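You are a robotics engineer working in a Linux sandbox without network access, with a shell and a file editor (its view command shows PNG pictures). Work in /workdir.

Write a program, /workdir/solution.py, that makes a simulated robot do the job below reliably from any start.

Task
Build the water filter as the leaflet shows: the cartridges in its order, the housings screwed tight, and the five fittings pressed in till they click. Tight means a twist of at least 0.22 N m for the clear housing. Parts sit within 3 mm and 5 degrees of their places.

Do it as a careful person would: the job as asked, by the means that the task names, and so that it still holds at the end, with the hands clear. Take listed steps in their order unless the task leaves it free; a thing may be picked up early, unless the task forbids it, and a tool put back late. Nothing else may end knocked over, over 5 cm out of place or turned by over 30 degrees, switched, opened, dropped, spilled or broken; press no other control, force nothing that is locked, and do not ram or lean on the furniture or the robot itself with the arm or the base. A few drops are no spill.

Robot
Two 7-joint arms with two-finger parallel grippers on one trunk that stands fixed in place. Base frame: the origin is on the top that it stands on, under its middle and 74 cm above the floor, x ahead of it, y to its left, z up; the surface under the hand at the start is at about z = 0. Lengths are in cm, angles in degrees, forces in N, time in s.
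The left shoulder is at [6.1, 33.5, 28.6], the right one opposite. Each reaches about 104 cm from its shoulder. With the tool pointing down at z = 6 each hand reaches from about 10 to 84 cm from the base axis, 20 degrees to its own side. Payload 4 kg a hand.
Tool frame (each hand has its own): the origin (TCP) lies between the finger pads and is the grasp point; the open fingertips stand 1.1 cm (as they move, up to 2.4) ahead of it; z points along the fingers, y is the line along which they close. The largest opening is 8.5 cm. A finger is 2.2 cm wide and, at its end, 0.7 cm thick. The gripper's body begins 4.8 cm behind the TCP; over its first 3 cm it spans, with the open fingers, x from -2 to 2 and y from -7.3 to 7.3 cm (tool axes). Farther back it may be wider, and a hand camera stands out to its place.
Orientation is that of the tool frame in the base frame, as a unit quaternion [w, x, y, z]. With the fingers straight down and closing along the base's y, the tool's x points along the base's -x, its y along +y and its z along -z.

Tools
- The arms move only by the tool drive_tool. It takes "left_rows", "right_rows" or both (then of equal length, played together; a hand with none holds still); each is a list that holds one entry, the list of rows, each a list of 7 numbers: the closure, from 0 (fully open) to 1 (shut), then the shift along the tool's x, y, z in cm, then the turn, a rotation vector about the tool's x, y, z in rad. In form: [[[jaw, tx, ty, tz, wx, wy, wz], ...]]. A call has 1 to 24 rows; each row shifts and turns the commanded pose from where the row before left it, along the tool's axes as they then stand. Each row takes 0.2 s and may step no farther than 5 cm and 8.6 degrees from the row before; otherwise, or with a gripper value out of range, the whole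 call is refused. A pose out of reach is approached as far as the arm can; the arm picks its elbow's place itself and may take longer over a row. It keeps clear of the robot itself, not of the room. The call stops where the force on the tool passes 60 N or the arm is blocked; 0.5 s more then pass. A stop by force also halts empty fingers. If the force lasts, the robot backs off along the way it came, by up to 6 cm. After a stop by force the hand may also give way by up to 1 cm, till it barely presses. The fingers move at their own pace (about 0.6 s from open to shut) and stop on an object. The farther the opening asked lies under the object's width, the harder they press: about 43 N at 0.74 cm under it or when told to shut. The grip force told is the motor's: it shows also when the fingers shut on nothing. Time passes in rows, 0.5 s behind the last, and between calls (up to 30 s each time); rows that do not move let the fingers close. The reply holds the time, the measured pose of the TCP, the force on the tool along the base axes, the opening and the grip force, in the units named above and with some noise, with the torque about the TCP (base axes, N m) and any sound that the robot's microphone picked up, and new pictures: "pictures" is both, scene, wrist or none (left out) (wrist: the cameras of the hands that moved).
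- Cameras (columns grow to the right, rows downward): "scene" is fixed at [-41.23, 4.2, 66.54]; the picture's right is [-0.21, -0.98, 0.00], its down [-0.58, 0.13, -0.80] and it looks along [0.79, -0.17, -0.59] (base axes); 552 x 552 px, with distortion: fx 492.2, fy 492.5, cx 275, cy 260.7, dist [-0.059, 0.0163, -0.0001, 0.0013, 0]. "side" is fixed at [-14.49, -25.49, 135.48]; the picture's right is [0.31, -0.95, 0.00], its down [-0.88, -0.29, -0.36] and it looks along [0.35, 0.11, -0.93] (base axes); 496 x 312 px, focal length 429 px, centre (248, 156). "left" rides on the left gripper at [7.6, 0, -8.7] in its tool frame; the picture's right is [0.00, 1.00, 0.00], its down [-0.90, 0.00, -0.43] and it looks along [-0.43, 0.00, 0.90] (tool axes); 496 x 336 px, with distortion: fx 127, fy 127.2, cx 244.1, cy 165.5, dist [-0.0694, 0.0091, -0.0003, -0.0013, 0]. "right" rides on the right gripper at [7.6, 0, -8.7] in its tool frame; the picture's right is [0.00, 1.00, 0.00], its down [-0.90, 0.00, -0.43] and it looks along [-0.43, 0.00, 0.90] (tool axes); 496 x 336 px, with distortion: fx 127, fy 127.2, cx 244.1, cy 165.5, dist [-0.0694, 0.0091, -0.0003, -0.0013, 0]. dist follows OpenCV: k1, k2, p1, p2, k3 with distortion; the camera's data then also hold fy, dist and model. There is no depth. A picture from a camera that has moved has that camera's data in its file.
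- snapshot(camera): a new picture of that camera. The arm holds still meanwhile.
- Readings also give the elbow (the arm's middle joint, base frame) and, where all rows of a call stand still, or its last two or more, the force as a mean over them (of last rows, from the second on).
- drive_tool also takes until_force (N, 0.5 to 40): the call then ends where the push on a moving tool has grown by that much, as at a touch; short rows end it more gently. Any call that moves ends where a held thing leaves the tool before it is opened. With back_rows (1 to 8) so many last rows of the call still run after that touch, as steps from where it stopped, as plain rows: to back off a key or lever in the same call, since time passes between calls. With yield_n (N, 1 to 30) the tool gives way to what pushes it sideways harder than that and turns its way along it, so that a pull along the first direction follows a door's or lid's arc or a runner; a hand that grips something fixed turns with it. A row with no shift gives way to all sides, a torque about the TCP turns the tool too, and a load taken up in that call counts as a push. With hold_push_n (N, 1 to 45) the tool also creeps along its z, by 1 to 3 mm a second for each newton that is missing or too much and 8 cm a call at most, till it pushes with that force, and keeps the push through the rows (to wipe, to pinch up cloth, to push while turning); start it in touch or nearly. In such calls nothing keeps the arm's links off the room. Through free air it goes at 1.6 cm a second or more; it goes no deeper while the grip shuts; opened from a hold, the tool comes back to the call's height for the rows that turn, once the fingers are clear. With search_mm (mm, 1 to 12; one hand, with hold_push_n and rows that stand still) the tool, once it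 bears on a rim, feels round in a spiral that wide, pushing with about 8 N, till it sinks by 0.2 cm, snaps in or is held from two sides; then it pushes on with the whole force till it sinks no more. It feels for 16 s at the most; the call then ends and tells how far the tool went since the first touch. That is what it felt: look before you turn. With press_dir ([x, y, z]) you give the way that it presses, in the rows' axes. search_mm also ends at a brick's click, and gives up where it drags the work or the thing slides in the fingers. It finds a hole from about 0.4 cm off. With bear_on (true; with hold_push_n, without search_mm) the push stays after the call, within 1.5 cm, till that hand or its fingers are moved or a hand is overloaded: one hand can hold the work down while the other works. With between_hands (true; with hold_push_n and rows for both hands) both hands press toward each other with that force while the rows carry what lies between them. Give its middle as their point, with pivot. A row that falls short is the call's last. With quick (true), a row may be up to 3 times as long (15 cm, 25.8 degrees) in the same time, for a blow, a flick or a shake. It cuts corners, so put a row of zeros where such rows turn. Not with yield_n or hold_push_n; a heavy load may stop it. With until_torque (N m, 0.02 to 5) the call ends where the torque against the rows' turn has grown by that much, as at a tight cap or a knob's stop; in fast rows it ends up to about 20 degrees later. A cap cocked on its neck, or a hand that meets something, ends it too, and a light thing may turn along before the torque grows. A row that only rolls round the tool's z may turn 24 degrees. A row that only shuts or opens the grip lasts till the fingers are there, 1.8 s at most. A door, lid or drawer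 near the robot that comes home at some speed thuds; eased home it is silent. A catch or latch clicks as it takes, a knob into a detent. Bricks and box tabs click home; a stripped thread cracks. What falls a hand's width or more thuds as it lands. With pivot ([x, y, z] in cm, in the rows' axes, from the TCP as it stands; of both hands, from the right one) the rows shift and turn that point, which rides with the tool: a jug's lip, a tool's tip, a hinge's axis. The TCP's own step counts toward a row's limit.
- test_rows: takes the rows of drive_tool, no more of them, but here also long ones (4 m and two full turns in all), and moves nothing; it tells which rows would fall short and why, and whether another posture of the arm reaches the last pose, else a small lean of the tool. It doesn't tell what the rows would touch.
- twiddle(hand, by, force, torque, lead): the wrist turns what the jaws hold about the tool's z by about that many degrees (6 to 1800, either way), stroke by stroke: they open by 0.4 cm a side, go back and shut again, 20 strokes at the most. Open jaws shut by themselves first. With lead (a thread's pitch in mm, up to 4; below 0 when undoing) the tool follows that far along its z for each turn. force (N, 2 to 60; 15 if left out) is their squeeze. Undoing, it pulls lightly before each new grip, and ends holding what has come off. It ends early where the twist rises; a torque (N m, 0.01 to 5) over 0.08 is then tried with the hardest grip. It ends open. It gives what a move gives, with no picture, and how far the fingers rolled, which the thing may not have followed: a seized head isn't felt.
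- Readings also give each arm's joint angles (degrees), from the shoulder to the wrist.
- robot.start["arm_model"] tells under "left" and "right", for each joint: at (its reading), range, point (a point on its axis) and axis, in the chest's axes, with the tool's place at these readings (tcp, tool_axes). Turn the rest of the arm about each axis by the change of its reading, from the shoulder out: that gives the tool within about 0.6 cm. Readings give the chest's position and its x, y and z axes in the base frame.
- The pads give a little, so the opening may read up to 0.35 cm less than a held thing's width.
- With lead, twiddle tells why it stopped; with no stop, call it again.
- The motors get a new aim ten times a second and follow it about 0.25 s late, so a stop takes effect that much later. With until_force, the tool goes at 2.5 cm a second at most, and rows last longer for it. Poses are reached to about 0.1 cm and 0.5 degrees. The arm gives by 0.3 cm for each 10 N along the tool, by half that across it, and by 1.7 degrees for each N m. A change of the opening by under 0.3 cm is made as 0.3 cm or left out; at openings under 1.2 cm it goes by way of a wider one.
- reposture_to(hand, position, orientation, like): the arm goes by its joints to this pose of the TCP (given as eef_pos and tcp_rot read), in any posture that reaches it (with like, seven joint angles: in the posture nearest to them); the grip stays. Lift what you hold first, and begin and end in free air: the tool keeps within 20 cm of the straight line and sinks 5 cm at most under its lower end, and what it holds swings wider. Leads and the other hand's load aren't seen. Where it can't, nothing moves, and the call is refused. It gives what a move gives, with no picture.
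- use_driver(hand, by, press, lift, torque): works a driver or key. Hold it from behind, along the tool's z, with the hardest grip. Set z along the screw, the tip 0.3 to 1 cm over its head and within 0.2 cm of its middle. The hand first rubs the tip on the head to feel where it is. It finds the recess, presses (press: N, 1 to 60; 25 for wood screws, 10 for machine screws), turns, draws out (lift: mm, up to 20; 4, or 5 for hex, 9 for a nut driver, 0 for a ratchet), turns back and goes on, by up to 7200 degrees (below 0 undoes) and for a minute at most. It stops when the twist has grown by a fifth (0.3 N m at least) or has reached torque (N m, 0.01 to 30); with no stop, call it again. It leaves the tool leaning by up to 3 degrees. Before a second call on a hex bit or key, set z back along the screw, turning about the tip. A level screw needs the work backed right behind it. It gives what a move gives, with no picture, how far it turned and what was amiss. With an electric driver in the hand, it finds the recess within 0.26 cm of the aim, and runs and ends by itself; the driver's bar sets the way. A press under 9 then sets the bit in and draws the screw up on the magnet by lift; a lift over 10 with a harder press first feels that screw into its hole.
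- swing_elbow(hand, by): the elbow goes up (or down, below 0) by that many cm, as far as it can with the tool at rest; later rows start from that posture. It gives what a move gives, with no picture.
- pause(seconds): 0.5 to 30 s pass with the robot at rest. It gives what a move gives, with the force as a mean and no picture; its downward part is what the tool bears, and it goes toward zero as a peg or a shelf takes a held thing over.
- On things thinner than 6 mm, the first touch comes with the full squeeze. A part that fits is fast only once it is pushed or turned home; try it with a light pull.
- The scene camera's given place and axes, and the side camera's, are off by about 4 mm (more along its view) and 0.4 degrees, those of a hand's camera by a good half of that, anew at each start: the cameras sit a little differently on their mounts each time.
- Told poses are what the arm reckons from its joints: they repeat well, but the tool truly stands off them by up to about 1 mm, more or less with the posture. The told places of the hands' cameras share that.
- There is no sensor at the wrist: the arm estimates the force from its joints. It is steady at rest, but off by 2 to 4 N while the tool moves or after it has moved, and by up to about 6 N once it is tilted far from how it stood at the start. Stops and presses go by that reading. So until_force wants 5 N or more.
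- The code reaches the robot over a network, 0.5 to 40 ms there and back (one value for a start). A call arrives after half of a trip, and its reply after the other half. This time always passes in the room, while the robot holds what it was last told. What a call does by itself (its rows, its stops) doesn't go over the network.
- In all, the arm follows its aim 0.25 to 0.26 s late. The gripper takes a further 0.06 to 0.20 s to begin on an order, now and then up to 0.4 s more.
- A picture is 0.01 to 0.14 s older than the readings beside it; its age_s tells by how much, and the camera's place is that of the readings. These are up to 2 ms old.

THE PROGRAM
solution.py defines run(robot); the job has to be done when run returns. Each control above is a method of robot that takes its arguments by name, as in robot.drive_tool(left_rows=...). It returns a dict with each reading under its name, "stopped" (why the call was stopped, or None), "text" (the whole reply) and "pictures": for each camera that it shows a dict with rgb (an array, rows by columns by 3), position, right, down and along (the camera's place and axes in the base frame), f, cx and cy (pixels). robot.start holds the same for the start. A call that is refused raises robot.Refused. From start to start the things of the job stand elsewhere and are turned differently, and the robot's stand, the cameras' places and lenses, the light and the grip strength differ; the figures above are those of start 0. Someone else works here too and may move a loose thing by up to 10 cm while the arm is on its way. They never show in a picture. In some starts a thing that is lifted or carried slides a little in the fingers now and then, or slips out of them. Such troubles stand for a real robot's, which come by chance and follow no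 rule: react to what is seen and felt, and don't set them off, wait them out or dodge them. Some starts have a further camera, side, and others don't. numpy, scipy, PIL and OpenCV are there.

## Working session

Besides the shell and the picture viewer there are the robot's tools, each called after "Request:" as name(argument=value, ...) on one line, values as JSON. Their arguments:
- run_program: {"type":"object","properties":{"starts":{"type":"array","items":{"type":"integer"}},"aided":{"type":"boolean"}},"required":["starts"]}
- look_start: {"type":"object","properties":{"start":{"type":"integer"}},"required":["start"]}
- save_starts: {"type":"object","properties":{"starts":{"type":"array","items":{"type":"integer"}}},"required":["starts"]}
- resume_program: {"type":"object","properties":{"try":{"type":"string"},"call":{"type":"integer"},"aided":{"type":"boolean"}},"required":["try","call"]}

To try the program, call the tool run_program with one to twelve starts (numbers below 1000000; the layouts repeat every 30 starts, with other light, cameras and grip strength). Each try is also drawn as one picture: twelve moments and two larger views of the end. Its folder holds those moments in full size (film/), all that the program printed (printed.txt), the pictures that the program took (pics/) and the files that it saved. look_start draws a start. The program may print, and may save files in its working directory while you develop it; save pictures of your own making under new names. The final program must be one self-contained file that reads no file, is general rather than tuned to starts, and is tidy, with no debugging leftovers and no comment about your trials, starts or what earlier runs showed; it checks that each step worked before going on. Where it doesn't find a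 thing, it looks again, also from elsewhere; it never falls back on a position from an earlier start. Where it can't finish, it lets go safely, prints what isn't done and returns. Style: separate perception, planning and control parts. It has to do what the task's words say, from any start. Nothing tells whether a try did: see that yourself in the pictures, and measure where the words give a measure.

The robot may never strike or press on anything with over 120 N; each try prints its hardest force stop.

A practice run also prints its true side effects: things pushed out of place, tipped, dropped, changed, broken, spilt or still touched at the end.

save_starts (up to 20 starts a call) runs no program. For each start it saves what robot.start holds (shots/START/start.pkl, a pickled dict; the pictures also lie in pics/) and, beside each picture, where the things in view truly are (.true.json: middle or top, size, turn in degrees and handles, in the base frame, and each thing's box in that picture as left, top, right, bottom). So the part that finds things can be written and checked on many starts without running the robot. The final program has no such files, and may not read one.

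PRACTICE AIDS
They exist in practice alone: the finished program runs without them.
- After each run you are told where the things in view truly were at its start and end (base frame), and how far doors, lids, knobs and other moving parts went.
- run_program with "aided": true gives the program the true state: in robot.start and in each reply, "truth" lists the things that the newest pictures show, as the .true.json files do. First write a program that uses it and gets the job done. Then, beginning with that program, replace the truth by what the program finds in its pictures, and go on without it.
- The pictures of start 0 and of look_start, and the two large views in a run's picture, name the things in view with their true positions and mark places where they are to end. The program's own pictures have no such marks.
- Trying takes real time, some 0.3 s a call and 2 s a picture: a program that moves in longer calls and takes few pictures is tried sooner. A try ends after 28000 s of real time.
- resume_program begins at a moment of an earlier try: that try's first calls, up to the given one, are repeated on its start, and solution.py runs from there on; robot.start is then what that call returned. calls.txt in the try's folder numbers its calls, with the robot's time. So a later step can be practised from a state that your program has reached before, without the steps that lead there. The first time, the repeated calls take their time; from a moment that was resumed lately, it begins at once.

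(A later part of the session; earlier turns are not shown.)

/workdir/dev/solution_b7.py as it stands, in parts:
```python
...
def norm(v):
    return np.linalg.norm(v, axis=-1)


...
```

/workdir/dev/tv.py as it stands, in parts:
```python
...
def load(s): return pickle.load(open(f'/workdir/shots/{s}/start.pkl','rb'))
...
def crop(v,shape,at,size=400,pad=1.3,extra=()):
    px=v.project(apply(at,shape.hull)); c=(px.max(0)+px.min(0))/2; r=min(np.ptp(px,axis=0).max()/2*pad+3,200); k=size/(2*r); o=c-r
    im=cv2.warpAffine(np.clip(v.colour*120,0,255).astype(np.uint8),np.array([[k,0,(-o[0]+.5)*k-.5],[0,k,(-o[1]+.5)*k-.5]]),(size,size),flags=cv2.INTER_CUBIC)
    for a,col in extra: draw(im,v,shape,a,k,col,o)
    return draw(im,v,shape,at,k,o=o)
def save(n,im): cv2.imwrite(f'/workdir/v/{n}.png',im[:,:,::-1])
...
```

```bash
cd /workdir/dev; grep -n "^def " src/d_perception.py | tr '\n' ' '; echo; sed -n '/^def scored/,/^def facing/p' src/d_perception.py | head -130; sed -n '/^def stance_of/,/^def seat_stance/p' src/fg_grips.py; sed -n 90,104p src/fg_grips.py; cd ..; python3 - <<'E'
import json,glob,numpy as np
from PIL import Image,ImageDraw
out=[]
for f in sorted(glob.glob('runs/041_start89/pics/*.json'),key=lambda f:int(f.split('/')[-1].split('_')[0])):
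    d=json.load(open(f)); p=np.array([28.2,10.2,4.2])-d['position']; R=np.array([d['right'],d['down'],d['along']]); l=R@p
    if l[2]>0 and np.linalg.norm(p)<24 and abs(l[0]/l[2])<1.2 and -1.1<l[1]/l[2]<0.3: out.append((f,np.linalg.norm(p),l[:2]/l[2]*d['f']+[d['cx'],d['cy']]))
print([(f.split('/')[-1][:-5],round(x)) for f,x,_ in out][:40])
sel=[o for o in out if int(o[0].split('/')[-1].split('_')[0])>95][:12]
W=Image.new('RGB',(4*300,3*300))
for i,(f,x,c) in enumerate(sel):
    im=Image.open(f[:-4]+'png').convert('RGB').crop((int(c[0]-50),int(c[1]-50),int(c[0]+50),int(c[1]+50))).resize((300,300),Image.LANCZOS); ImageDraw.Draw(im).text((4,4),f.split('/')[-1],fill=(255,255,0)); W.paste(im,(i%4*300,i//4*300))
W.save('v/a.png')
E
```

```text
5:def ramp(x, low, high): 9:def sample(image, pixels): 117:def measure_edges(shape, at, view, reach): 148:def motion_rows(points, gradients, frame): 154:def nudge(frame, step): 158:def robust_step(rows, offsets, weights, slack, spent, reach): 168:def fit(shape, at, views, slack, axes=np.eye(3), pivot=None, reaches=(4, 3, 2, 1.5)): 185:def calibrate(shape, at, views, mounts): 275:def patch(feature, z, points, weight): 280:def box_points(low, high, step): 284:def frame_points(low, high, width, step): 289:def find_manifold(views): 311:def part_template(kind, rest, floor): 339:def best_views(views, point, count): 349:def likeness(shape, at, views): 367:def scored(shape, at, views, *how, **more): 373:def best_of(finds): 377:def match(kind, at, views, slack, reaches=(4, 3, 2, 1.5)): 388:def settle(kind, at, views): 393:def leaning(kind, at, views): 399:def propped(at, views): 411:def grounded(at, views): 422:def tumble(kind, at, views, spread=1.0): 435:def search(kind, plan, floors, tries): 456:def spokes(image, view, at, z, radii, angles): 462:def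 dial_turn(at, view): 472:def corner_turn(at, view): 480:def facing(kind, at, views): 497:def find_racks(plan, allowed, known): 523:def find_leaflet(views, usual): 551:def cartridge_misfits(view, leaflet): 
def scored(shape, at, views, *how, **more):
    """Fits a shape to the pictures. Gives its pose and a score from 0 to 1 for its edges and its colours."""
    at, support = fit(shape, at, views, *how, **more)
    return at, support * np.sqrt(likeness(shape, at, views))


def best_of(finds):
    return max(finds, key=lambda find: find[1])


def match(kind, at, views, slack, reaches=(4, 3, 2, 1.5)):
    """Fits a part to the pictures. The knob is tried with its corners turned in several ways."""
    if kind != "knob":
        on_edge = kind == "collar" and abs(at[2, 2]) < 0.6
        return scored(COLLAR_ON_EDGE if on_edge else SHAPES[kind], at, views, slack, reaches=reaches)
    spins = spun(np.arange(4) * 18 * DEG)
    slack = np.maximum(slack, [0, 0, 0.15 * (abs(at[2, 2]) < 0.99), 0, 0, 0.1])
    finds = (scored(KNOB_WITH_CORNERS, at @ spin, views, slack, reaches=reaches) for spin in spins)
    return best_of((found @ inverse(spin), score) for (found, score), spin in zip(finds, spins))


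def settle(kind, at, views):
    """Fits a part that rests on a level top."""
    return match(kind, at, views, [1, 1, 0, 0, 0, 0.3 * (abs(at[2, 2]) < 0.99)])


def leaning(kind, at, views):
    """Fits a part that may lean on something."""
    at, score = match(kind, at, views, [0.7, 0.7, 0.7, 0.3, 0.3, 0.3], (6, 4, 3, 2, 1.5))
    return at, score * (apply(at, SHAPES[kind].hull)[:, 2].min() > -0.4)


def propped(at, views):
    """The best fit for a tap whose body lies about here and whose spout may rest on something, and its score."""
    shape, body = SHAPES["tap"], apply(at, 2.4 * EZ)
    tilts, rolls = grid(np.array([93, 85, 77]) * DEG, np.arange(16) * np.pi / 8)
    guesses = pose(body, about(EZ, heading(at[:3, 2])) @ about(EY, tilts) @ about(EZ, rolls)) @ pose(-2.4 * EZ)
    guesses = guesses[apply(guesses, shape.hull)[..., 2].min(1) > body[2] - 1.9]
    finds = (scored(shape, guess, views, [0.5, 0.5, 0.05, 0.1, 0.1, 0.1], pivot=body)
             for guess in sorted(guesses, key=lambda guess: -likeness(shape, guess, views))[:4])
    return best_of((at, 0.375 * score * (1 + max(view.sees(apply(at, SPOUT.hull)).mean() for view in views)))
                   for at, score in finds)


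def grounded(at, views):
    """Fits a tap with its body on the bench, and its pipe too unless that rests on something."""
    shape, body = SHAPES["tap"], apply(at, 2.4 * EZ) * [1, 1, 0] + 1.27 * EZ
    at = pose(body, at[:3, :3]) @ pose(-2.4 * EZ)
    at = fit(shape, at, views, [0.5, 0.5, 0, 0.1, 0.1, 0.1], pivot=body, reaches=(6, 4, 3, 2, 1.5))[0]
    axes, body = about(EZ, heading(at[:3, 2])), apply(at, 2.4 * EZ)
    if at[2, 2] < 0:
        at = turned(at, swing(at[:3, 2], axes @ about(EY, RESTS["tap"][0][0] * DEG) @ EZ), body)
    return fit(shape, at, views, [0.3, 0.3, 0, 0.1, 0.1 * (at[2, 2] > 0), 0.05], axes, body, (3, 2, 1.5))[0]


def tumble(kind, at, views, spread=1.0):
    """The best fit near a pose for a part that may be leaning any way. Gives its pose and its score."""
    shape, random, finds = SHAPES[kind], np.random.default_rng(0), []
    for count, size in ((300, spread), (120, 0.4 * spread)):
        guesses = [shifted(turned(at, from_rotvec(size * random.normal(0, 0.5, 3)), apply(at, shape.middle)),
                           size * random.normal((0, 0, 0.5), 1.0)) for _ in range(count)]
        guesses = [shifted(guess, max(0, -apply(guess, shape.hull)[:, 2].min()) * EZ) for guess in guesses]
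        for guess in sorted(guesses, key=lambda guess: -likeness(shape, guess, views))[:count // 20] + [at]:
            finds.append(leaning(kind, guess, views))
        at, score = best_of(finds)
    return at, score


def search(kind, plan, floors, tries):
    """Poses at which a part may rest, with their scores, best first. A floor is a height and its cells."""
    found = []
    size = np.ptp(SHAPES[kind].hull, axis=0).max()
    for floor, allowed, rests in floors:
        for rest in rests if allowed.any() else ():
            angles = np.arange(0, 360, 360 if rest[0] % 180 == 0 else 7.5 if size > 6 else 30) * DEG
            scores, chosen = plan.best(part_template(kind, rest, floor), angles)
            scores[~allowed] = -9
            for i, cell in enumerate(plan.peaks(scores, tries, 2.5, max(0.06, 0.3 * scores.max()))):
                yaws = chosen[cell] + np.arange(8 if size < 5 and len(angles) > 1 and i == 0 else 1) * np.pi / 4
                guesses = pose(plan.points[cell] + floor * EZ, about(EZ, yaws)) @ rest_pose(kind, rest)
                views = best_views(plan.views, apply(guesses[0], SHAPES[kind].middle), 4)
                if views:
                    found.append((*best_of(settle(kind, at, views) for at in guesses), views))
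    found.sort(key=lambda find: -find[1])
    if kind == "tap":
        return sorted((propped(at, views) for at, _, views in found[:5]), key=lambda find: -find[1])
    return [find[:2] for find in found]


def spokes(image, view, at, z, radii, angles):
    """An image's mean along each of some spokes on a part's top."""
    points = np.linspace(*radii, 6)[:, None, None] * direction(angles.ravel()) + z * EZ
    return sample(image, view.project(apply(at, points.reshape(-1, 3)))).reshape(6, *angles.shape).mean(0)


def dial_turn(at, view):
    """How far the gauge shows turned from a pose, by its needle and then by its scale; and how clearly it does."""
    at = fit(DIAL, at, [view], [0.3, 0.3, 0, 0, 0, 0], at[:3, :3], reaches=(4, 3, 2, 1.5))[0]
    needle = spokes(view.feature("needle"), view, at, 3.6, (0.45, 1.15), NEEDLE + AROUND)
    wave = np.maximum(needle - np.percentile(needle, 85), 0) @ np.exp(1j * AROUND)
    ticks = NEEDLE + np.angle(wave) + TICK * (AROUND[::3] / (2 * np.pi) - np.arange(1, 11)[:, None])
    shade = -spokes(view.colour.mean(-1), view, at, 3.6, (1.15, 1.4), ticks).mean(0)
    return np.angle(wave) + np.angle(shade @ np.exp(1j * AROUND[::3])) * TICK / (2 * np.pi), abs(wave)


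def corner_turn(at, view):
    """How far the knob shows turned from a pose, by its five corners; and how clearly it does."""
    wave = spokes(view.feature("green"), view, at, 2.5, (1.25, 1.8), np.pi / 2 + AROUND) @ np.exp(5j * AROUND)
    found, support = fit(KNOB_WITH_CORNERS, at @ spun(np.angle(wave) / 5), [view], [0.3, 0.3, 0, 0, 0, 0.2],
                         reaches=(3, 2, 1.5, 1.5, 1.5))
    return heading((inverse(at) @ found)[:3, 0]), support


def facing(kind, at, views):
def stance_of(world, thing):
    """How a part stands now, with the rim or port that it may be standing on."""
    low, fitting = max(apply(thing.at, thing.shape.hull)[:, 2].min(), 0), FITS[thing.kind]
    places = np.array([PORTS[thing.kind]] if thing.kind in PORTS else SOCKETS)
    if norm(places - apply(inverse(world.manifold), thing.centre)[:2]).min() < 2.5 and lean(thing.at) < 20 * DEG:
        floor = max(floor_for(thing.kind, low), fitting.fingers)
        return Stance(thing.at, floor, max(LIFT, fitting.entry + HOVER - low))
    return Stance(thing.at, floor_for(thing.kind, low))


def seat_stance(world, seat):
@lru_cache(None)
def grips_of(kind):
    """All grips across a part's axis in which a stretch of one of its drums lies well on the pads."""
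    if kind == "seal":
        pitches = np.arange(-3, 4) * 12 * DEG
        tips = on_edge(np.array([0, 2.64, 0.04]), pitches) - np.outer(np.sign(pitches), 0.5 * DOWN[0])
        return all_round(tips, pitched(pitches), 8 * np.abs(pitches), np.full(7, 0.65), np.full(7, SPREAD))
    shape = BULKS[kind]
    top = shape.hull[:, 2].max()
    pitches, heights, depths = grid(np.arange(-10, 11) * 15 * DEG, np.arange(0.1, top, max(0.12, top / 36)),
                                    (-0.3, -0.15, 0, 0.12, 0.25, 0.45, 0.7, 1.1, 1.8))
    rotation = pitched(pitches)
    tips = heights[:, None] * EZ + depths[:, None] * rotation[..., 2]
    finger = apply(pose(tips, rotation), balls(np.linspace(-1.2, 1.2, 13), [0], np.arange(-4.1, 0.15, 0.2), 0)[:, :3])
    half = np.sqrt(np.maximum(shape.girth(finger[..., 2]) ** 2 - finger[..., 0] ** 2, 0)).max(1)
[('015_right', 21), ('018_right', 22), ('026_right', 22), ('040_right', 23), ('068_left', 17), ('070_left', 17), ('072_left', 16), ('099_left', 21), ('113_left', 20), ('115_left', 16), ('128_left', 17), ('133_left', 23), ('137_left', 18), ('140_left', 20), ('151_left', 21), ('198_left', 20), ('206_left', 18), ('209_left', 21), ('248_left', 21), ('250_left', 20), ('269_left', 19), ('272_left', 20), ('318_left', 18), ('352_left', 23), ('361_right', 20), ('395_left', 18), ('403_left', 18), ('405_left', 18), ('408_left', 19), ('438_left', 23), ('447_left', 19), ('490_right', 20), ('522_left', 23), ('531_right', 18), ('533_right', 19), ('576_right', 21), ('607_left', 23), ('615_right', 18), ('617_right', 20), ('649_left', 23)]
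```

View /workdir/v/a.png

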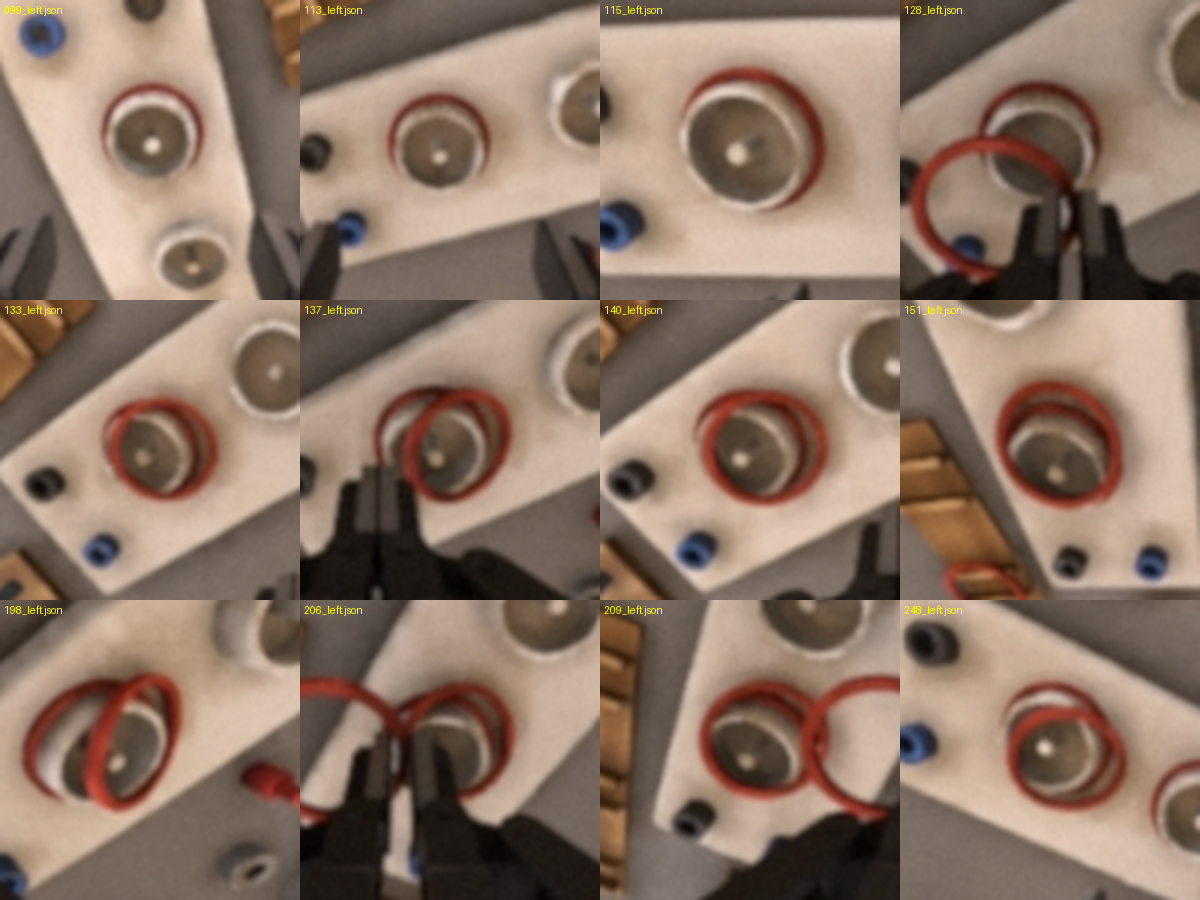

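```bash
cd /workdir; cmp solution.py dev/solution_b7.py && echo same; wc -l solution.py; diff -rq dev/src dev/src_b7; nproc; cat dev/src/i_scout.py
```

```text
same
3053 solution.py
2
# ======================================================================================
# Control: looking
# ======================================================================================

class Scout:
    """Finds and measures things, taking the cameras to where they are needed."""

    SURVEY_SPOTS = ((44, 20), (44, -15), (15, -20), (12, 20), (-14, -20), (-16, 20), (-43, -15), (-43, 20))

    def __init__(self, rig, pilot, world):
        self.rig, self.pilot, self.world = rig, pilot, world

    def glance(self, target, distance, hands=HANDS, **wishes):
        """One view in a list, or none if no camera gets there."""
        try:
            return [self.pilot.look(target, distance, hands, **wishes)]
        except NoWay:
            return []

    def pair(self, target, distance, hands=HANDS):
        """Views of a point from two sides."""
        views = [self.pilot.look(target, distance, hands)]
        return views + self.glance(target, distance, hands, earlier=[views[0].eye])

    def calibrate_cameras(self):
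        """Shows the manifold to each hand's camera from four sides, which tells how that sits on its mount."""
        rig, world, views = self.rig, self.world, []
        spots = box_points(BENCH_LOW, BENCH_HIGH - [0, 20], 2.5)
        rig.bench = apply(world.room, np.c_[spots, np.zeros(len(spots))])
        line = apply(world.manifold, np.linspace((-13, -1, 3.5), (13, -1, 3.5), 14))
        for hand in HANDS:
            target = line[np.abs(norm((line - rig.arms[hand].shoulder)[:, :2]) - 44).argmin()]
            yaws = yaw_and_tilt(rig.tool(hand))[0] + np.copysign(np.arange(4) * np.pi / 2, rig.joints(hand)[6])
            for yaw in yaws:
                views += self.glance(target, 22, (hand,), yaw=yaw)
        self.track_manifold(views[-2:])
        at = fit(MANIFOLD, world.manifold, views, [1, 1, 0, 0, 0, 0.05], reaches=(6, 4))[0]
        world.manifold = calibrate(MANIFOLD, at, views, rig.mounts)
        return views

    def survey(self, views=()):
        """Looks over the whole bench for the leaflet, the racks and the parts that aren't known."""
        world, views = self.world, list(views)
        for spot in self.SURVEY_SPOTS:
            views += self.glance(apply(world.room, (*spot, 0.0)), 28)
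        if not world.surveyed:
            world.leaflet = find_leaflet(views, world.leaflet)
        self.take_stock(views, world.surveyed)
        world.surveyed = True

    def look_around(self, centre, radius=14.0):
        """Takes stock again where something has been moved or has fallen."""
        target = centre * [1, 1, 0] + 2 * EZ
        views = self.glance(target, 24)
        views += self.glance(target, 24, earlier=[view.eye for view in views])
        if views:
            self.take_stock(views, True, centre, radius)

    def look_for(self, thing):
        """Looks for a part round its last place, and then all over the bench."""
        self.world.things.remove(thing)
        missing = self.world.missing(thing.kind)
        self.look_around(thing.centre)
        if self.world.missing(thing.kind) >= missing:
            self.survey()

    def take_stock(self, views, anywhere, centre=None, radius=None):
        """Brings the world up to date from the views. While parts are missing it adds views of doubtful spots."""
        world, visited = self.world, []
        if world.surveyed:
            self.track_manifold(views)
        plan = world.plan_of(views, centre, radius)
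        world.racks = find_racks(plan, world.open_bench(plan), world.racks if world.surveyed else {})
        for thing in world.loose():
            near = best_views(views, thing.centre, 3)
            if near and near[0].scale(thing.centre) > 3.5 and settle(thing.kind, thing.at, near)[1] < 0.13:
                world.things.remove(thing)
        for _ in range(8 if centre is None else 2):
            doubtful = world.take_stock(plan)
            doubtful = world.take_stock(plan, True) if anywhere else doubtful
            if not any(map(world.missing, KIT)):
                break
            coverage = cv2.blur(plan.coverage(), (7, 7))
            poor = plan.peaks(np.where(world.in_reach(plan, self.rig.arms), 1 / (1 + coverage), 0), 9, 12, 0)
            targets = [thing.centre for thing in doubtful[:3]] + [plan.points[cell].astype(float) for cell in poor]
            for target in targets:
                if all(norm(target - earlier) > 4 for earlier in visited):
                    visited.append(target)
                    views = views + self.glance(target, 20)
                    break
            plan = world.plan_of(views, centre, radius)
        for thing in doubtful if anywhere else ():
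            near = best_views(views, thing.centre, 3)
            if near and world.missing(thing.kind):
                thing.at, score = tumble(thing.kind, thing.at, near, 1.5)
                LOG(f"    tumble {thing.kind} {score:.2f} at {thing.centre} lean {np.degrees(lean(thing.at)):.0f}")  #DBG
                if score > SURE[thing.kind] + 0.11 and world.has_room_for(thing):
                    world.things.append(thing)

    def read_leaflet(self):
        """The order of the cartridges from the gauge's end. Views are added till one order clearly suits best."""
        target, misfits, eyes = apply(self.world.leaflet @ LEAFLET_LEAN, CARTRIDGE_DRAWING), np.zeros(len(ORDERS)), []
        for distance in (20, 20, 26, 16, 30, 20):
            for view in self.glance(target, distance, earlier=eyes[-1:]):
                eyes.append(view.eye)
                misfits += cartridge_misfits(view, self.world.leaflet)
            LOG(f"    leaflet {misfits}")  #DBG
            if np.ptp(np.sort(misfits)[:2]) > 0.65:
                return ORDERS[misfits.argmin()]
        raise Trouble("the leaflet can't be read")

    def track_manifold(self, views):
        """Follows the manifold, which stands loose and may have swung round a socket. Tells how far it has gone."""
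        world, shape, spots = self.world, self.world.assembly(), apply(self.world.manifold, MANIFOLD.a)
        views = [view for view in views if np.mean(view.sees(spots) & (view.scale(spots) > 3.5)) > 0.2]
        if not views:
            return 0.0

        def fitted(guess):
            return fit(shape, guess, views, [0.5, 0.5, 0, 0, 0, 0.02], reaches=(5, 3, 1.5))

        at, support = fitted(world.manifold)
        LOG(f"    manifold support {support:.2f} moved {apply(inverse(world.manifold), at[:3, 3])[:2]} {np.degrees(heading((inverse(world.manifold) @ at)[:3, 0])):.2f}")  #DBG
        if support < 0.34:
            guesses = [turned(world.manifold, about(EZ, angle * DEG), apply(world.manifold, (*place, 0)))
                       for place in SOCKETS for angle in (-13, -8, -4, 4, 8, 13)]
            guesses += [world.manifold @ pose(direction(angle)) for angle in np.arange(4) * np.pi / 2]
            if support < 0.18:
                guess = find_manifold(views + [self.rig.view("scene")])[0]
                guesses.append(fit(shape, guess, views, [1, 1, 0, 0, 0, 0.05], reaches=(7, 4))[0])
            found, better = fitted(best_of(map(fitted, guesses))[0])
            LOG(f"    manifold anew {better:.2f} moved {apply(inverse(world.manifold), found[:3, 3])[:2]} {np.degrees(heading((inverse(world.manifold) @ found)[:3, 0])):.2f} {'TAKEN' * (better > 1.35 * support + 0.05)}")  #DBG
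            at = found if better > max(1.35 * support + 0.05, 0.25) else at if support > 0.1 else world.manifold
        gone = norm(apply(at, shape.a) - apply(world.manifold, shape.a)).max()
        world.move_manifold(at)
        return gone

    def mouth(self, seat, views):
        """The point, at the bench's level, over which a part has to be lowered to meet its seat."""
        world, shape = self.world, FITS[seat.kind].mouth
        at = world.pose_of(seat, 0.0)
        if shape is TUBE_END:
            tubes = [thing for thing in world.things if thing.built and thing.kind == "tube"]
            tube = min(tubes, key=lambda thing: norm(thing.centre - at[:3, 3]))
            at[:2, 3] = apply(tube.at, (0, 0, TUBE_TOP - PLATE_TOP))[:2]
        if shape is not None:
            found, support = fit(shape, at, views, [0.4, 0.4, 0, 0, 0, 0], reaches=(4, 2.5, 1.5))
            LOG(f"    mouth support {support:.2f} off axis {apply(inverse(world.pose_of(seat, 0.0)), found[:3, 3])[:2]} singles", *[(lambda f: f"{(f[0] - found)[:2, 3]}{f[1]:.2f}")(fit(shape, found, [v], [0.4, 0.4, 0, 0, 0, 0], reaches=(2, 1.5))) for v in views])  #DBG
            if support < 0.12:
                raise Trouble("its seat can't be made out")
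            at = shifted(at, ramp(support, 0.1, 0.3) * (found - at)[:3, 3])
        return at[:3, 3]

    def measure(self, thing, views):
        """Finds a part's pose round its last place, at rest or leaning. Tells whether it was made out."""
        world, kind = self.world, thing.kind
        plan = world.plan_of(views, thing.centre, 3.0)
        near = norm((plan.points - thing.centre)[..., :2]) < 3.0
        floors = [(z, cells & near, rests) for z, cells, rests in world.floors(plan, kind, [thing])]
        at, score = (leaning if kind == "tap" else settle)(kind, thing.at, views)
        finds = [(at, 1.1 * score)] + search(kind, plan, floors, 2)
        at, score = best_of(finds)
        if len(views) > 1:
            if kind == "tap" or abs(np.sin(2 * lean(at))) > 0.1:
                at = match(kind, at, views, [0.3, 0.3, 0.2, 0.08, 0.08, 0.08], (3, 2, 1.5))[0]
            free, better = best_of(leaning(kind, guess, views) for guess, _ in finds[:5])
            LOG(f"    leaning {better:.2f} lean {np.degrees(lean(free)):.0f} {'TAKEN' * bool(better > 1.35 * score + 0.05)}")  #DBG
            at, score = (free, better) if better > 1.35 * score + 0.05 else (at, score)
        if kind == "tap" and apply(at, 2.4 * EZ)[2] < 2.3 and lean(at) > 60 * DEG:
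            at = grounded(at, views)
        LOG(f"    locate {kind} score {score:.2f} newest {match(kind, at, views[-1:], np.zeros(6), (1.5,))[1]:.2f} lean {np.degrees(lean(at)):.0f} at {apply(at, thing.shape.middle)} moved {apply(at, thing.shape.middle) - thing.centre}")  #DBG
        if score > SURE[kind]:
            thing.at = facing(kind, at, views)
        return score > SURE[kind]

    def locate(self, thing, hands=HANDS, least=1, **wishes):
        """Looks at a part from ever new sides till it is made out. If it isn't, it is looked for and the step ends."""
        views = []
        for _ in range(3):
            views += self.glance(thing.centre, 16, hands, earlier=thing.eyes[-3:], **wishes)
            thing.eyes += [view.eye for view in views[-1:]]
            if len(views) >= least and self.measure(thing, views):
                return views
        if views:
            self.look_for(thing)
            raise Lost("the part is no longer where it was")
        return views

    def still_there(self, thing, view):
        return match(thing.kind, thing.at, [view], np.zeros(6), (1.5,))[1] > 0.4 * SURE[thing.kind]

    def on_seat(self, seat, views):
        """The pose in which the part would sit on its seat, and how well the pictures agree."""
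        kind, sway = seat.kind, 0.05 * (seat.kind in ("tube", "tap"))
        self.track_manifold(views)
        home, shape = self.world.pose_of(seat, FITS[kind].home), SEATED.get(kind, seat.thing.shape)
        at, slack = home @ spun(self.world.spin_of(seat.thing)), [0.02 if sway else 0.3] * 2 + [0, sway, sway, 0]
        if kind == "tap" and len(views) > 1:
            at = facing(kind, at, views)
        if kind == "housing":
            at = home = shifted(home, 0.6 * EZ)
        at, score = scored(shape, at, views, slack, pivot=home[:3, 3])
        if kind == "collar":
            bare_tube = fit(TUBE_END, self.world.pose_of(seat, 0.0), views, [0.4, 0.4, 0, 0, 0, 0])[1]
            LOG(f"    collar {score:.2f} bare {bare_tube:.2f}")  #DBG
            score *= ramp(score / (bare_tube + 0.01), 0.3, 0.5)
        if PORT_LOOKS.get(kind) == MARKS[kind]:
            bore = Shape([drum(PORT_TOP - 0.05, PORT_TOP, 0.35, PORT_LOOKS[kind])])
            LOG(f"    bore covered {likeness(bore, self.world.pose_of(seat, 0.0), views):.2f}")  #DBG
            score *= ramp(likeness(bore, self.world.pose_of(seat, 0.0), views), 0.5, 0.8)
        LOG(f"    inspect {kind} score {score:.2f} off {(at - home)[:3, 3]} lean {np.degrees(lean(at)):.1f}")  #DBG
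        return at, score * (norm((at - home)[:3, 3]) < (0.25 if kind == "seal" else 0.4))

    def confirm(self, seat, views, least):
        """Whether the part is on its seat, and whether it is seen at all. In doubt other poses are weighed too."""
        thing, home = seat.thing, self.world.pose_of(seat, FITS[seat.kind].home)
        target = apply(home, thing.shape.middle)
        views = views or [self.pilot.look(target, 17)]
        for _ in range(2):
            at, score = self.on_seat(seat, views)
            if score > (0.33 if seat.kind == "seal" else 0.22):
                thing.at = at
                return True, True
            views = views + self.glance(target, 15, earlier=[view.eye for view in views])
        at, score = self.on_seat(seat, views)
        other_pose, other_score = tumble(seat.kind, at, views)
        apart = cdist(apply(at, thing.shape.hull), apply(other_pose, thing.shape.hull)).min(1).max()
        LOG(f"    confirm {score:.2f} against {other_score:.2f} apart {apart:.2f} at {(inverse(home) @ other_pose)[:3, 3]} lean {np.degrees(lean(other_pose)):.0f}")  #DBG
        seated = score > least and (apart < 0.65 or other_score < 1.3 * score + 0.05)
        thing.at = at if seated else other_pose
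        return seated, seated or other_score > SURE[seat.kind]

    def look_again(self, seat):
        """A part that was missed on its seat and doesn't turn up elsewhere may be there after all."""
        world = self.world
        supposed = replace(seat, thing=Thing(seat.kind, world.pose_of(seat, FITS[seat.kind].home), built=True))
        if self.confirm(supposed, [], 0.2)[0]:
            if not world.missing(seat.kind):
                world.things.remove(world.loose(seat.kind)[-1])
            world.things.append(supposed.thing)
            seat.thing, seat.doubted = supposed.thing, False
```

```bash
cd /workdir/dev; cat src/f_world.py
```

```text
# ======================================================================================
# Planning: the things on the bench
# ======================================================================================

# The score from which a part counts as seen. A collar has no colour, so that stray edges suit it more easily.
SURE = {**dict.fromkeys(KIT, 0.22), "collar": 0.38}


@dataclass(eq=False)
class Thing:
    kind: str
    at: np.ndarray
    built: bool = False
    eyes: list = field(default_factory=list)
    tries: int = 0

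    @property
    def shape(self):
        return SHAPES[self.kind]

    @property
    def centre(self):
        return apply(self.at, self.shape.middle)

    def solid(self, margin=0.0):
        return Drums(BULKS[self.kind], self.at, margin)


@dataclass(eq=False)
class Seat:
    """A place on the manifold, the kind of part that belongs there, and the part once it is in.

    A housing's seat covers that of a collar, which has to be there still when the housing goes on.
    """
    kind: str
    place: tuple
    name: str
    thing: Thing = None
    done: bool = False
    doubted: bool = False
    covers: "Seat" = None


class Chances:
    """Where an opening may lie round its measured place, given the spots at which it was missed."""

    def __init__(self, centre):
        spots = box_points((-0.45, -0.45), (0.45, 0.45), 0.03)
        self.centre, self.spots = centre, centre + np.c_[spots, np.zeros(len(spots))]
        self.odds = np.exp(-norm(spots) / 0.11)
        self.near = np.exp(-(cdist(spots, spots) / 0.06) ** 2 / 2)

    def rule_out(self, point):
        self.odds *= 1 - 0.7 * np.exp(-(norm((self.spots - point)[:, :2]) / 0.045) ** 2 / 2)

    def likeliest(self):
        return self.spots[(self.near @ self.odds).argmax()]


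def seats_in_order(cartridges):
    """The leaflet's steps, for its order of the cartridges."""
    layers = (["seal"] * 3, ["tube"] * 3, cartridges, ["collar"] * 3, ["housing"] * 3)
    names = {name: f"{name} cartridge" for name in CARTRIDGES}
    seats = [Seat(kind, SOCKETS[i], f"the {names.get(kind, kind)} of socket {i + 1}")
             for layer in layers for i, kind in enumerate(layer)]
    for housing, collar in zip(seats[-3:], seats[-6:]):
        housing.covers = collar
    return seats + [Seat(kind, PORTS[kind], f"the {kind}") for kind in ("plug", "gauge", "connector", "tap", "knob")]


class World:
    """Where everything is, as far as the pictures have shown."""

    def __init__(self, manifold, posts):
        self.manifold, self.room, self.posts = manifold, manifold, posts
        self.leaflet, self.racks, self.things, self.surveyed = manifold @ LEAFLET_USUAL, {}, [], False

    def loose(self, kind=None):
        return [thing for thing in self.things if not thing.built and kind in (None, thing.kind)]

    def missing(self, kind):
        return KIT[kind] - sum(thing.kind == kind for thing in self.things)

    def pose_of(self, seat, height):
        return self.manifold @ pose((*seat.place, height))

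    def spin_of(self, thing):
        """How a part is turned about the vertical, against the manifold."""
        return heading((inverse(self.manifold) @ thing.at)[:3, 0])

    def assembly(self):
        """The manifold with the parts built onto it, as one shape."""
        back = inverse(self.manifold)
        return Shape(sum((placed(thing.shape.drums, back @ thing.at) for thing in self.things
                          if thing.built and thing.kind != "seal"), MANIFOLD.drums))

    def move_manifold(self, at):
        for thing in self.things:
            if thing.built:
                thing.at = at @ inverse(self.manifold) @ thing.at
        self.manifold = at

    def walls(self):
        return [Block(self.room, (-200, WALL_BACK, -1), (200, 200, 200)),
                Block(self.room, (WALL_RIGHT, -200, -1), (200, 200, 200))]

    def solids(self, without=()):
        half = LEAFLET_WIDTH / 2
        solids = [*self.walls(),
                  Block(self.leaflet @ LEAFLET_LEAN, (-half, 0, 0), (half, 25, LEAFLET_HEIGHT),
                        0.6 if self.surveyed else 4.5),
                  Balls(MAST_FOOT, 0.3), Balls(MAST_POLE, 1.0),
                  Block(self.manifold, PLATE_LOW, PLATE_HIGH), Drums(MANIFOLD, self.manifold)]
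        for name, at in self.racks.items():
            size = RACKS[name] + (0.3, 0.3, 0)
            solids.append(Block(at, size * (-0.5, -0.5, 0), size * (0.5, 0.5, 1) - 0.2 * (name == "seal") * EZ))
            solids += [Drums(PEGS, at)] * (name == "tube")
        return solids + [thing.solid() for thing in self.things if thing not in without]

    def plan_of(self, views, centre=None, radius=None):
        """The pictures laid flat over the whole bench or round a point."""
        if centre is not None:
            return Plan(views, centre[:2] - radius - 8, centre[:2] + radius + 8, 0.3 if radius < 8 else 0.4)
        corners = apply(self.room, np.c_[np.stack(grid(*zip(BENCH_LOW, BENCH_HIGH)), -1), np.zeros(4)])
        return Plan(views, corners.min(0)[:2], corners.max(0)[:2], 0.5)

    def open_bench(self, plan):
        half = LEAFLET_WIDTH / 2
        return (plan.within(self.room, BENCH_LOW, BENCH_HIGH) & ~plan.within(self.manifold, PLATE_LOW, PLATE_HIGH)
                & ~plan.within(self.leaflet, (-half, 0), (half, 40)))

    def in_reach(self, plan, arms):
        """The cells of the open bench on which a hand could take a part."""
        apart = np.min([norm((plan.points - arm.shoulder)[..., :2]) for arm in arms.values()], 0)
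        return self.open_bench(plan) & (apart > 8) & (apart < 72) & (norm(plan.points) > 8) & (plan.points[..., 0] > 0)

    def floors(self, plan, kind, without=(), anywhere=False):
        """The heights at which a part may rest, with the free cells and the ways of resting for each."""
        points = plan.points.reshape(-1, 3)
        free = gaps([self.posts], np.c_[points + EZ, np.zeros(len(points))], 1.0, bench=False) > -0.5
        for thing in self.things:
            if thing not in without:
                level = np.c_[points[:, :2], np.full(len(points), thing.centre[2]), np.zeros(len(points))]
                free &= gaps([thing.solid()], level, 1.0, bench=False) > 0.5
                free &= norm(points[:, :2] - thing.centre[:2]) > (3.2 if thing.kind == "seal" else 0)
        free = free.reshape(plan.points.shape[:2])
        bench, floors = self.open_bench(plan) & free, []
        for name, at in self.racks.items():
            top = plan.within(at, -RACKS[name] / 2, RACKS[name] / 2)
            bench &= ~plan.within(at, -RACKS[name] / 2 + 1, RACKS[name] / 2 - 1) | (kind == "tap")
            if name == kind or anywhere:
                floors.append((float(RACKS[name][2]), top & free, RESTS[kind] if anywhere else [UPRIGHT]))
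        if anywhere:
            plate = plan.within(self.manifold, PLATE_LOW, PLATE_HIGH) & free
            for port in PORTS.values():
                plate &= norm(plan.points - apply(self.manifold, (*port, 0))) > 1.5
            floors.append((PLATE_TOP, plate, RESTS[kind]))
        return floors + [(0.0, bench, [UPRIGHT] if kind in STANDING and not anywhere else RESTS[kind])]

    def has_room_for(self, thing):
        return self.posts.distance(apply(thing.at, thing.shape.hull)).min() > -1.0 and all(
            norm(thing.centre - known.centre) > (2.6 if known.kind == thing.kind or not known.built else 1.0)
            and known.solid().distance(thing.centre[None])[0] > 0 for known in self.things)

    def take_stock(self, plan, anywhere=False):
        """Adds the parts of the kit that the plan shows and that aren't known yet. Gives the doubtful finds."""
        doubtful = []
        for kind in KIT:
            missing = self.missing(kind)
            tries = missing + (24 if kind in ("collar", "white") else 6)
            found = search(kind, plan, self.floors(plan, kind, (), anywhere), tries) if missing else []
            for at, score in found:
                thing = Thing(kind, at)
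                if missing and self.has_room_for(thing):
                    missing -= 1
                    if score > SURE[kind]:
                        self.things.append(thing)
                    else:
                        doubtful.append(thing)
        return doubtful
```

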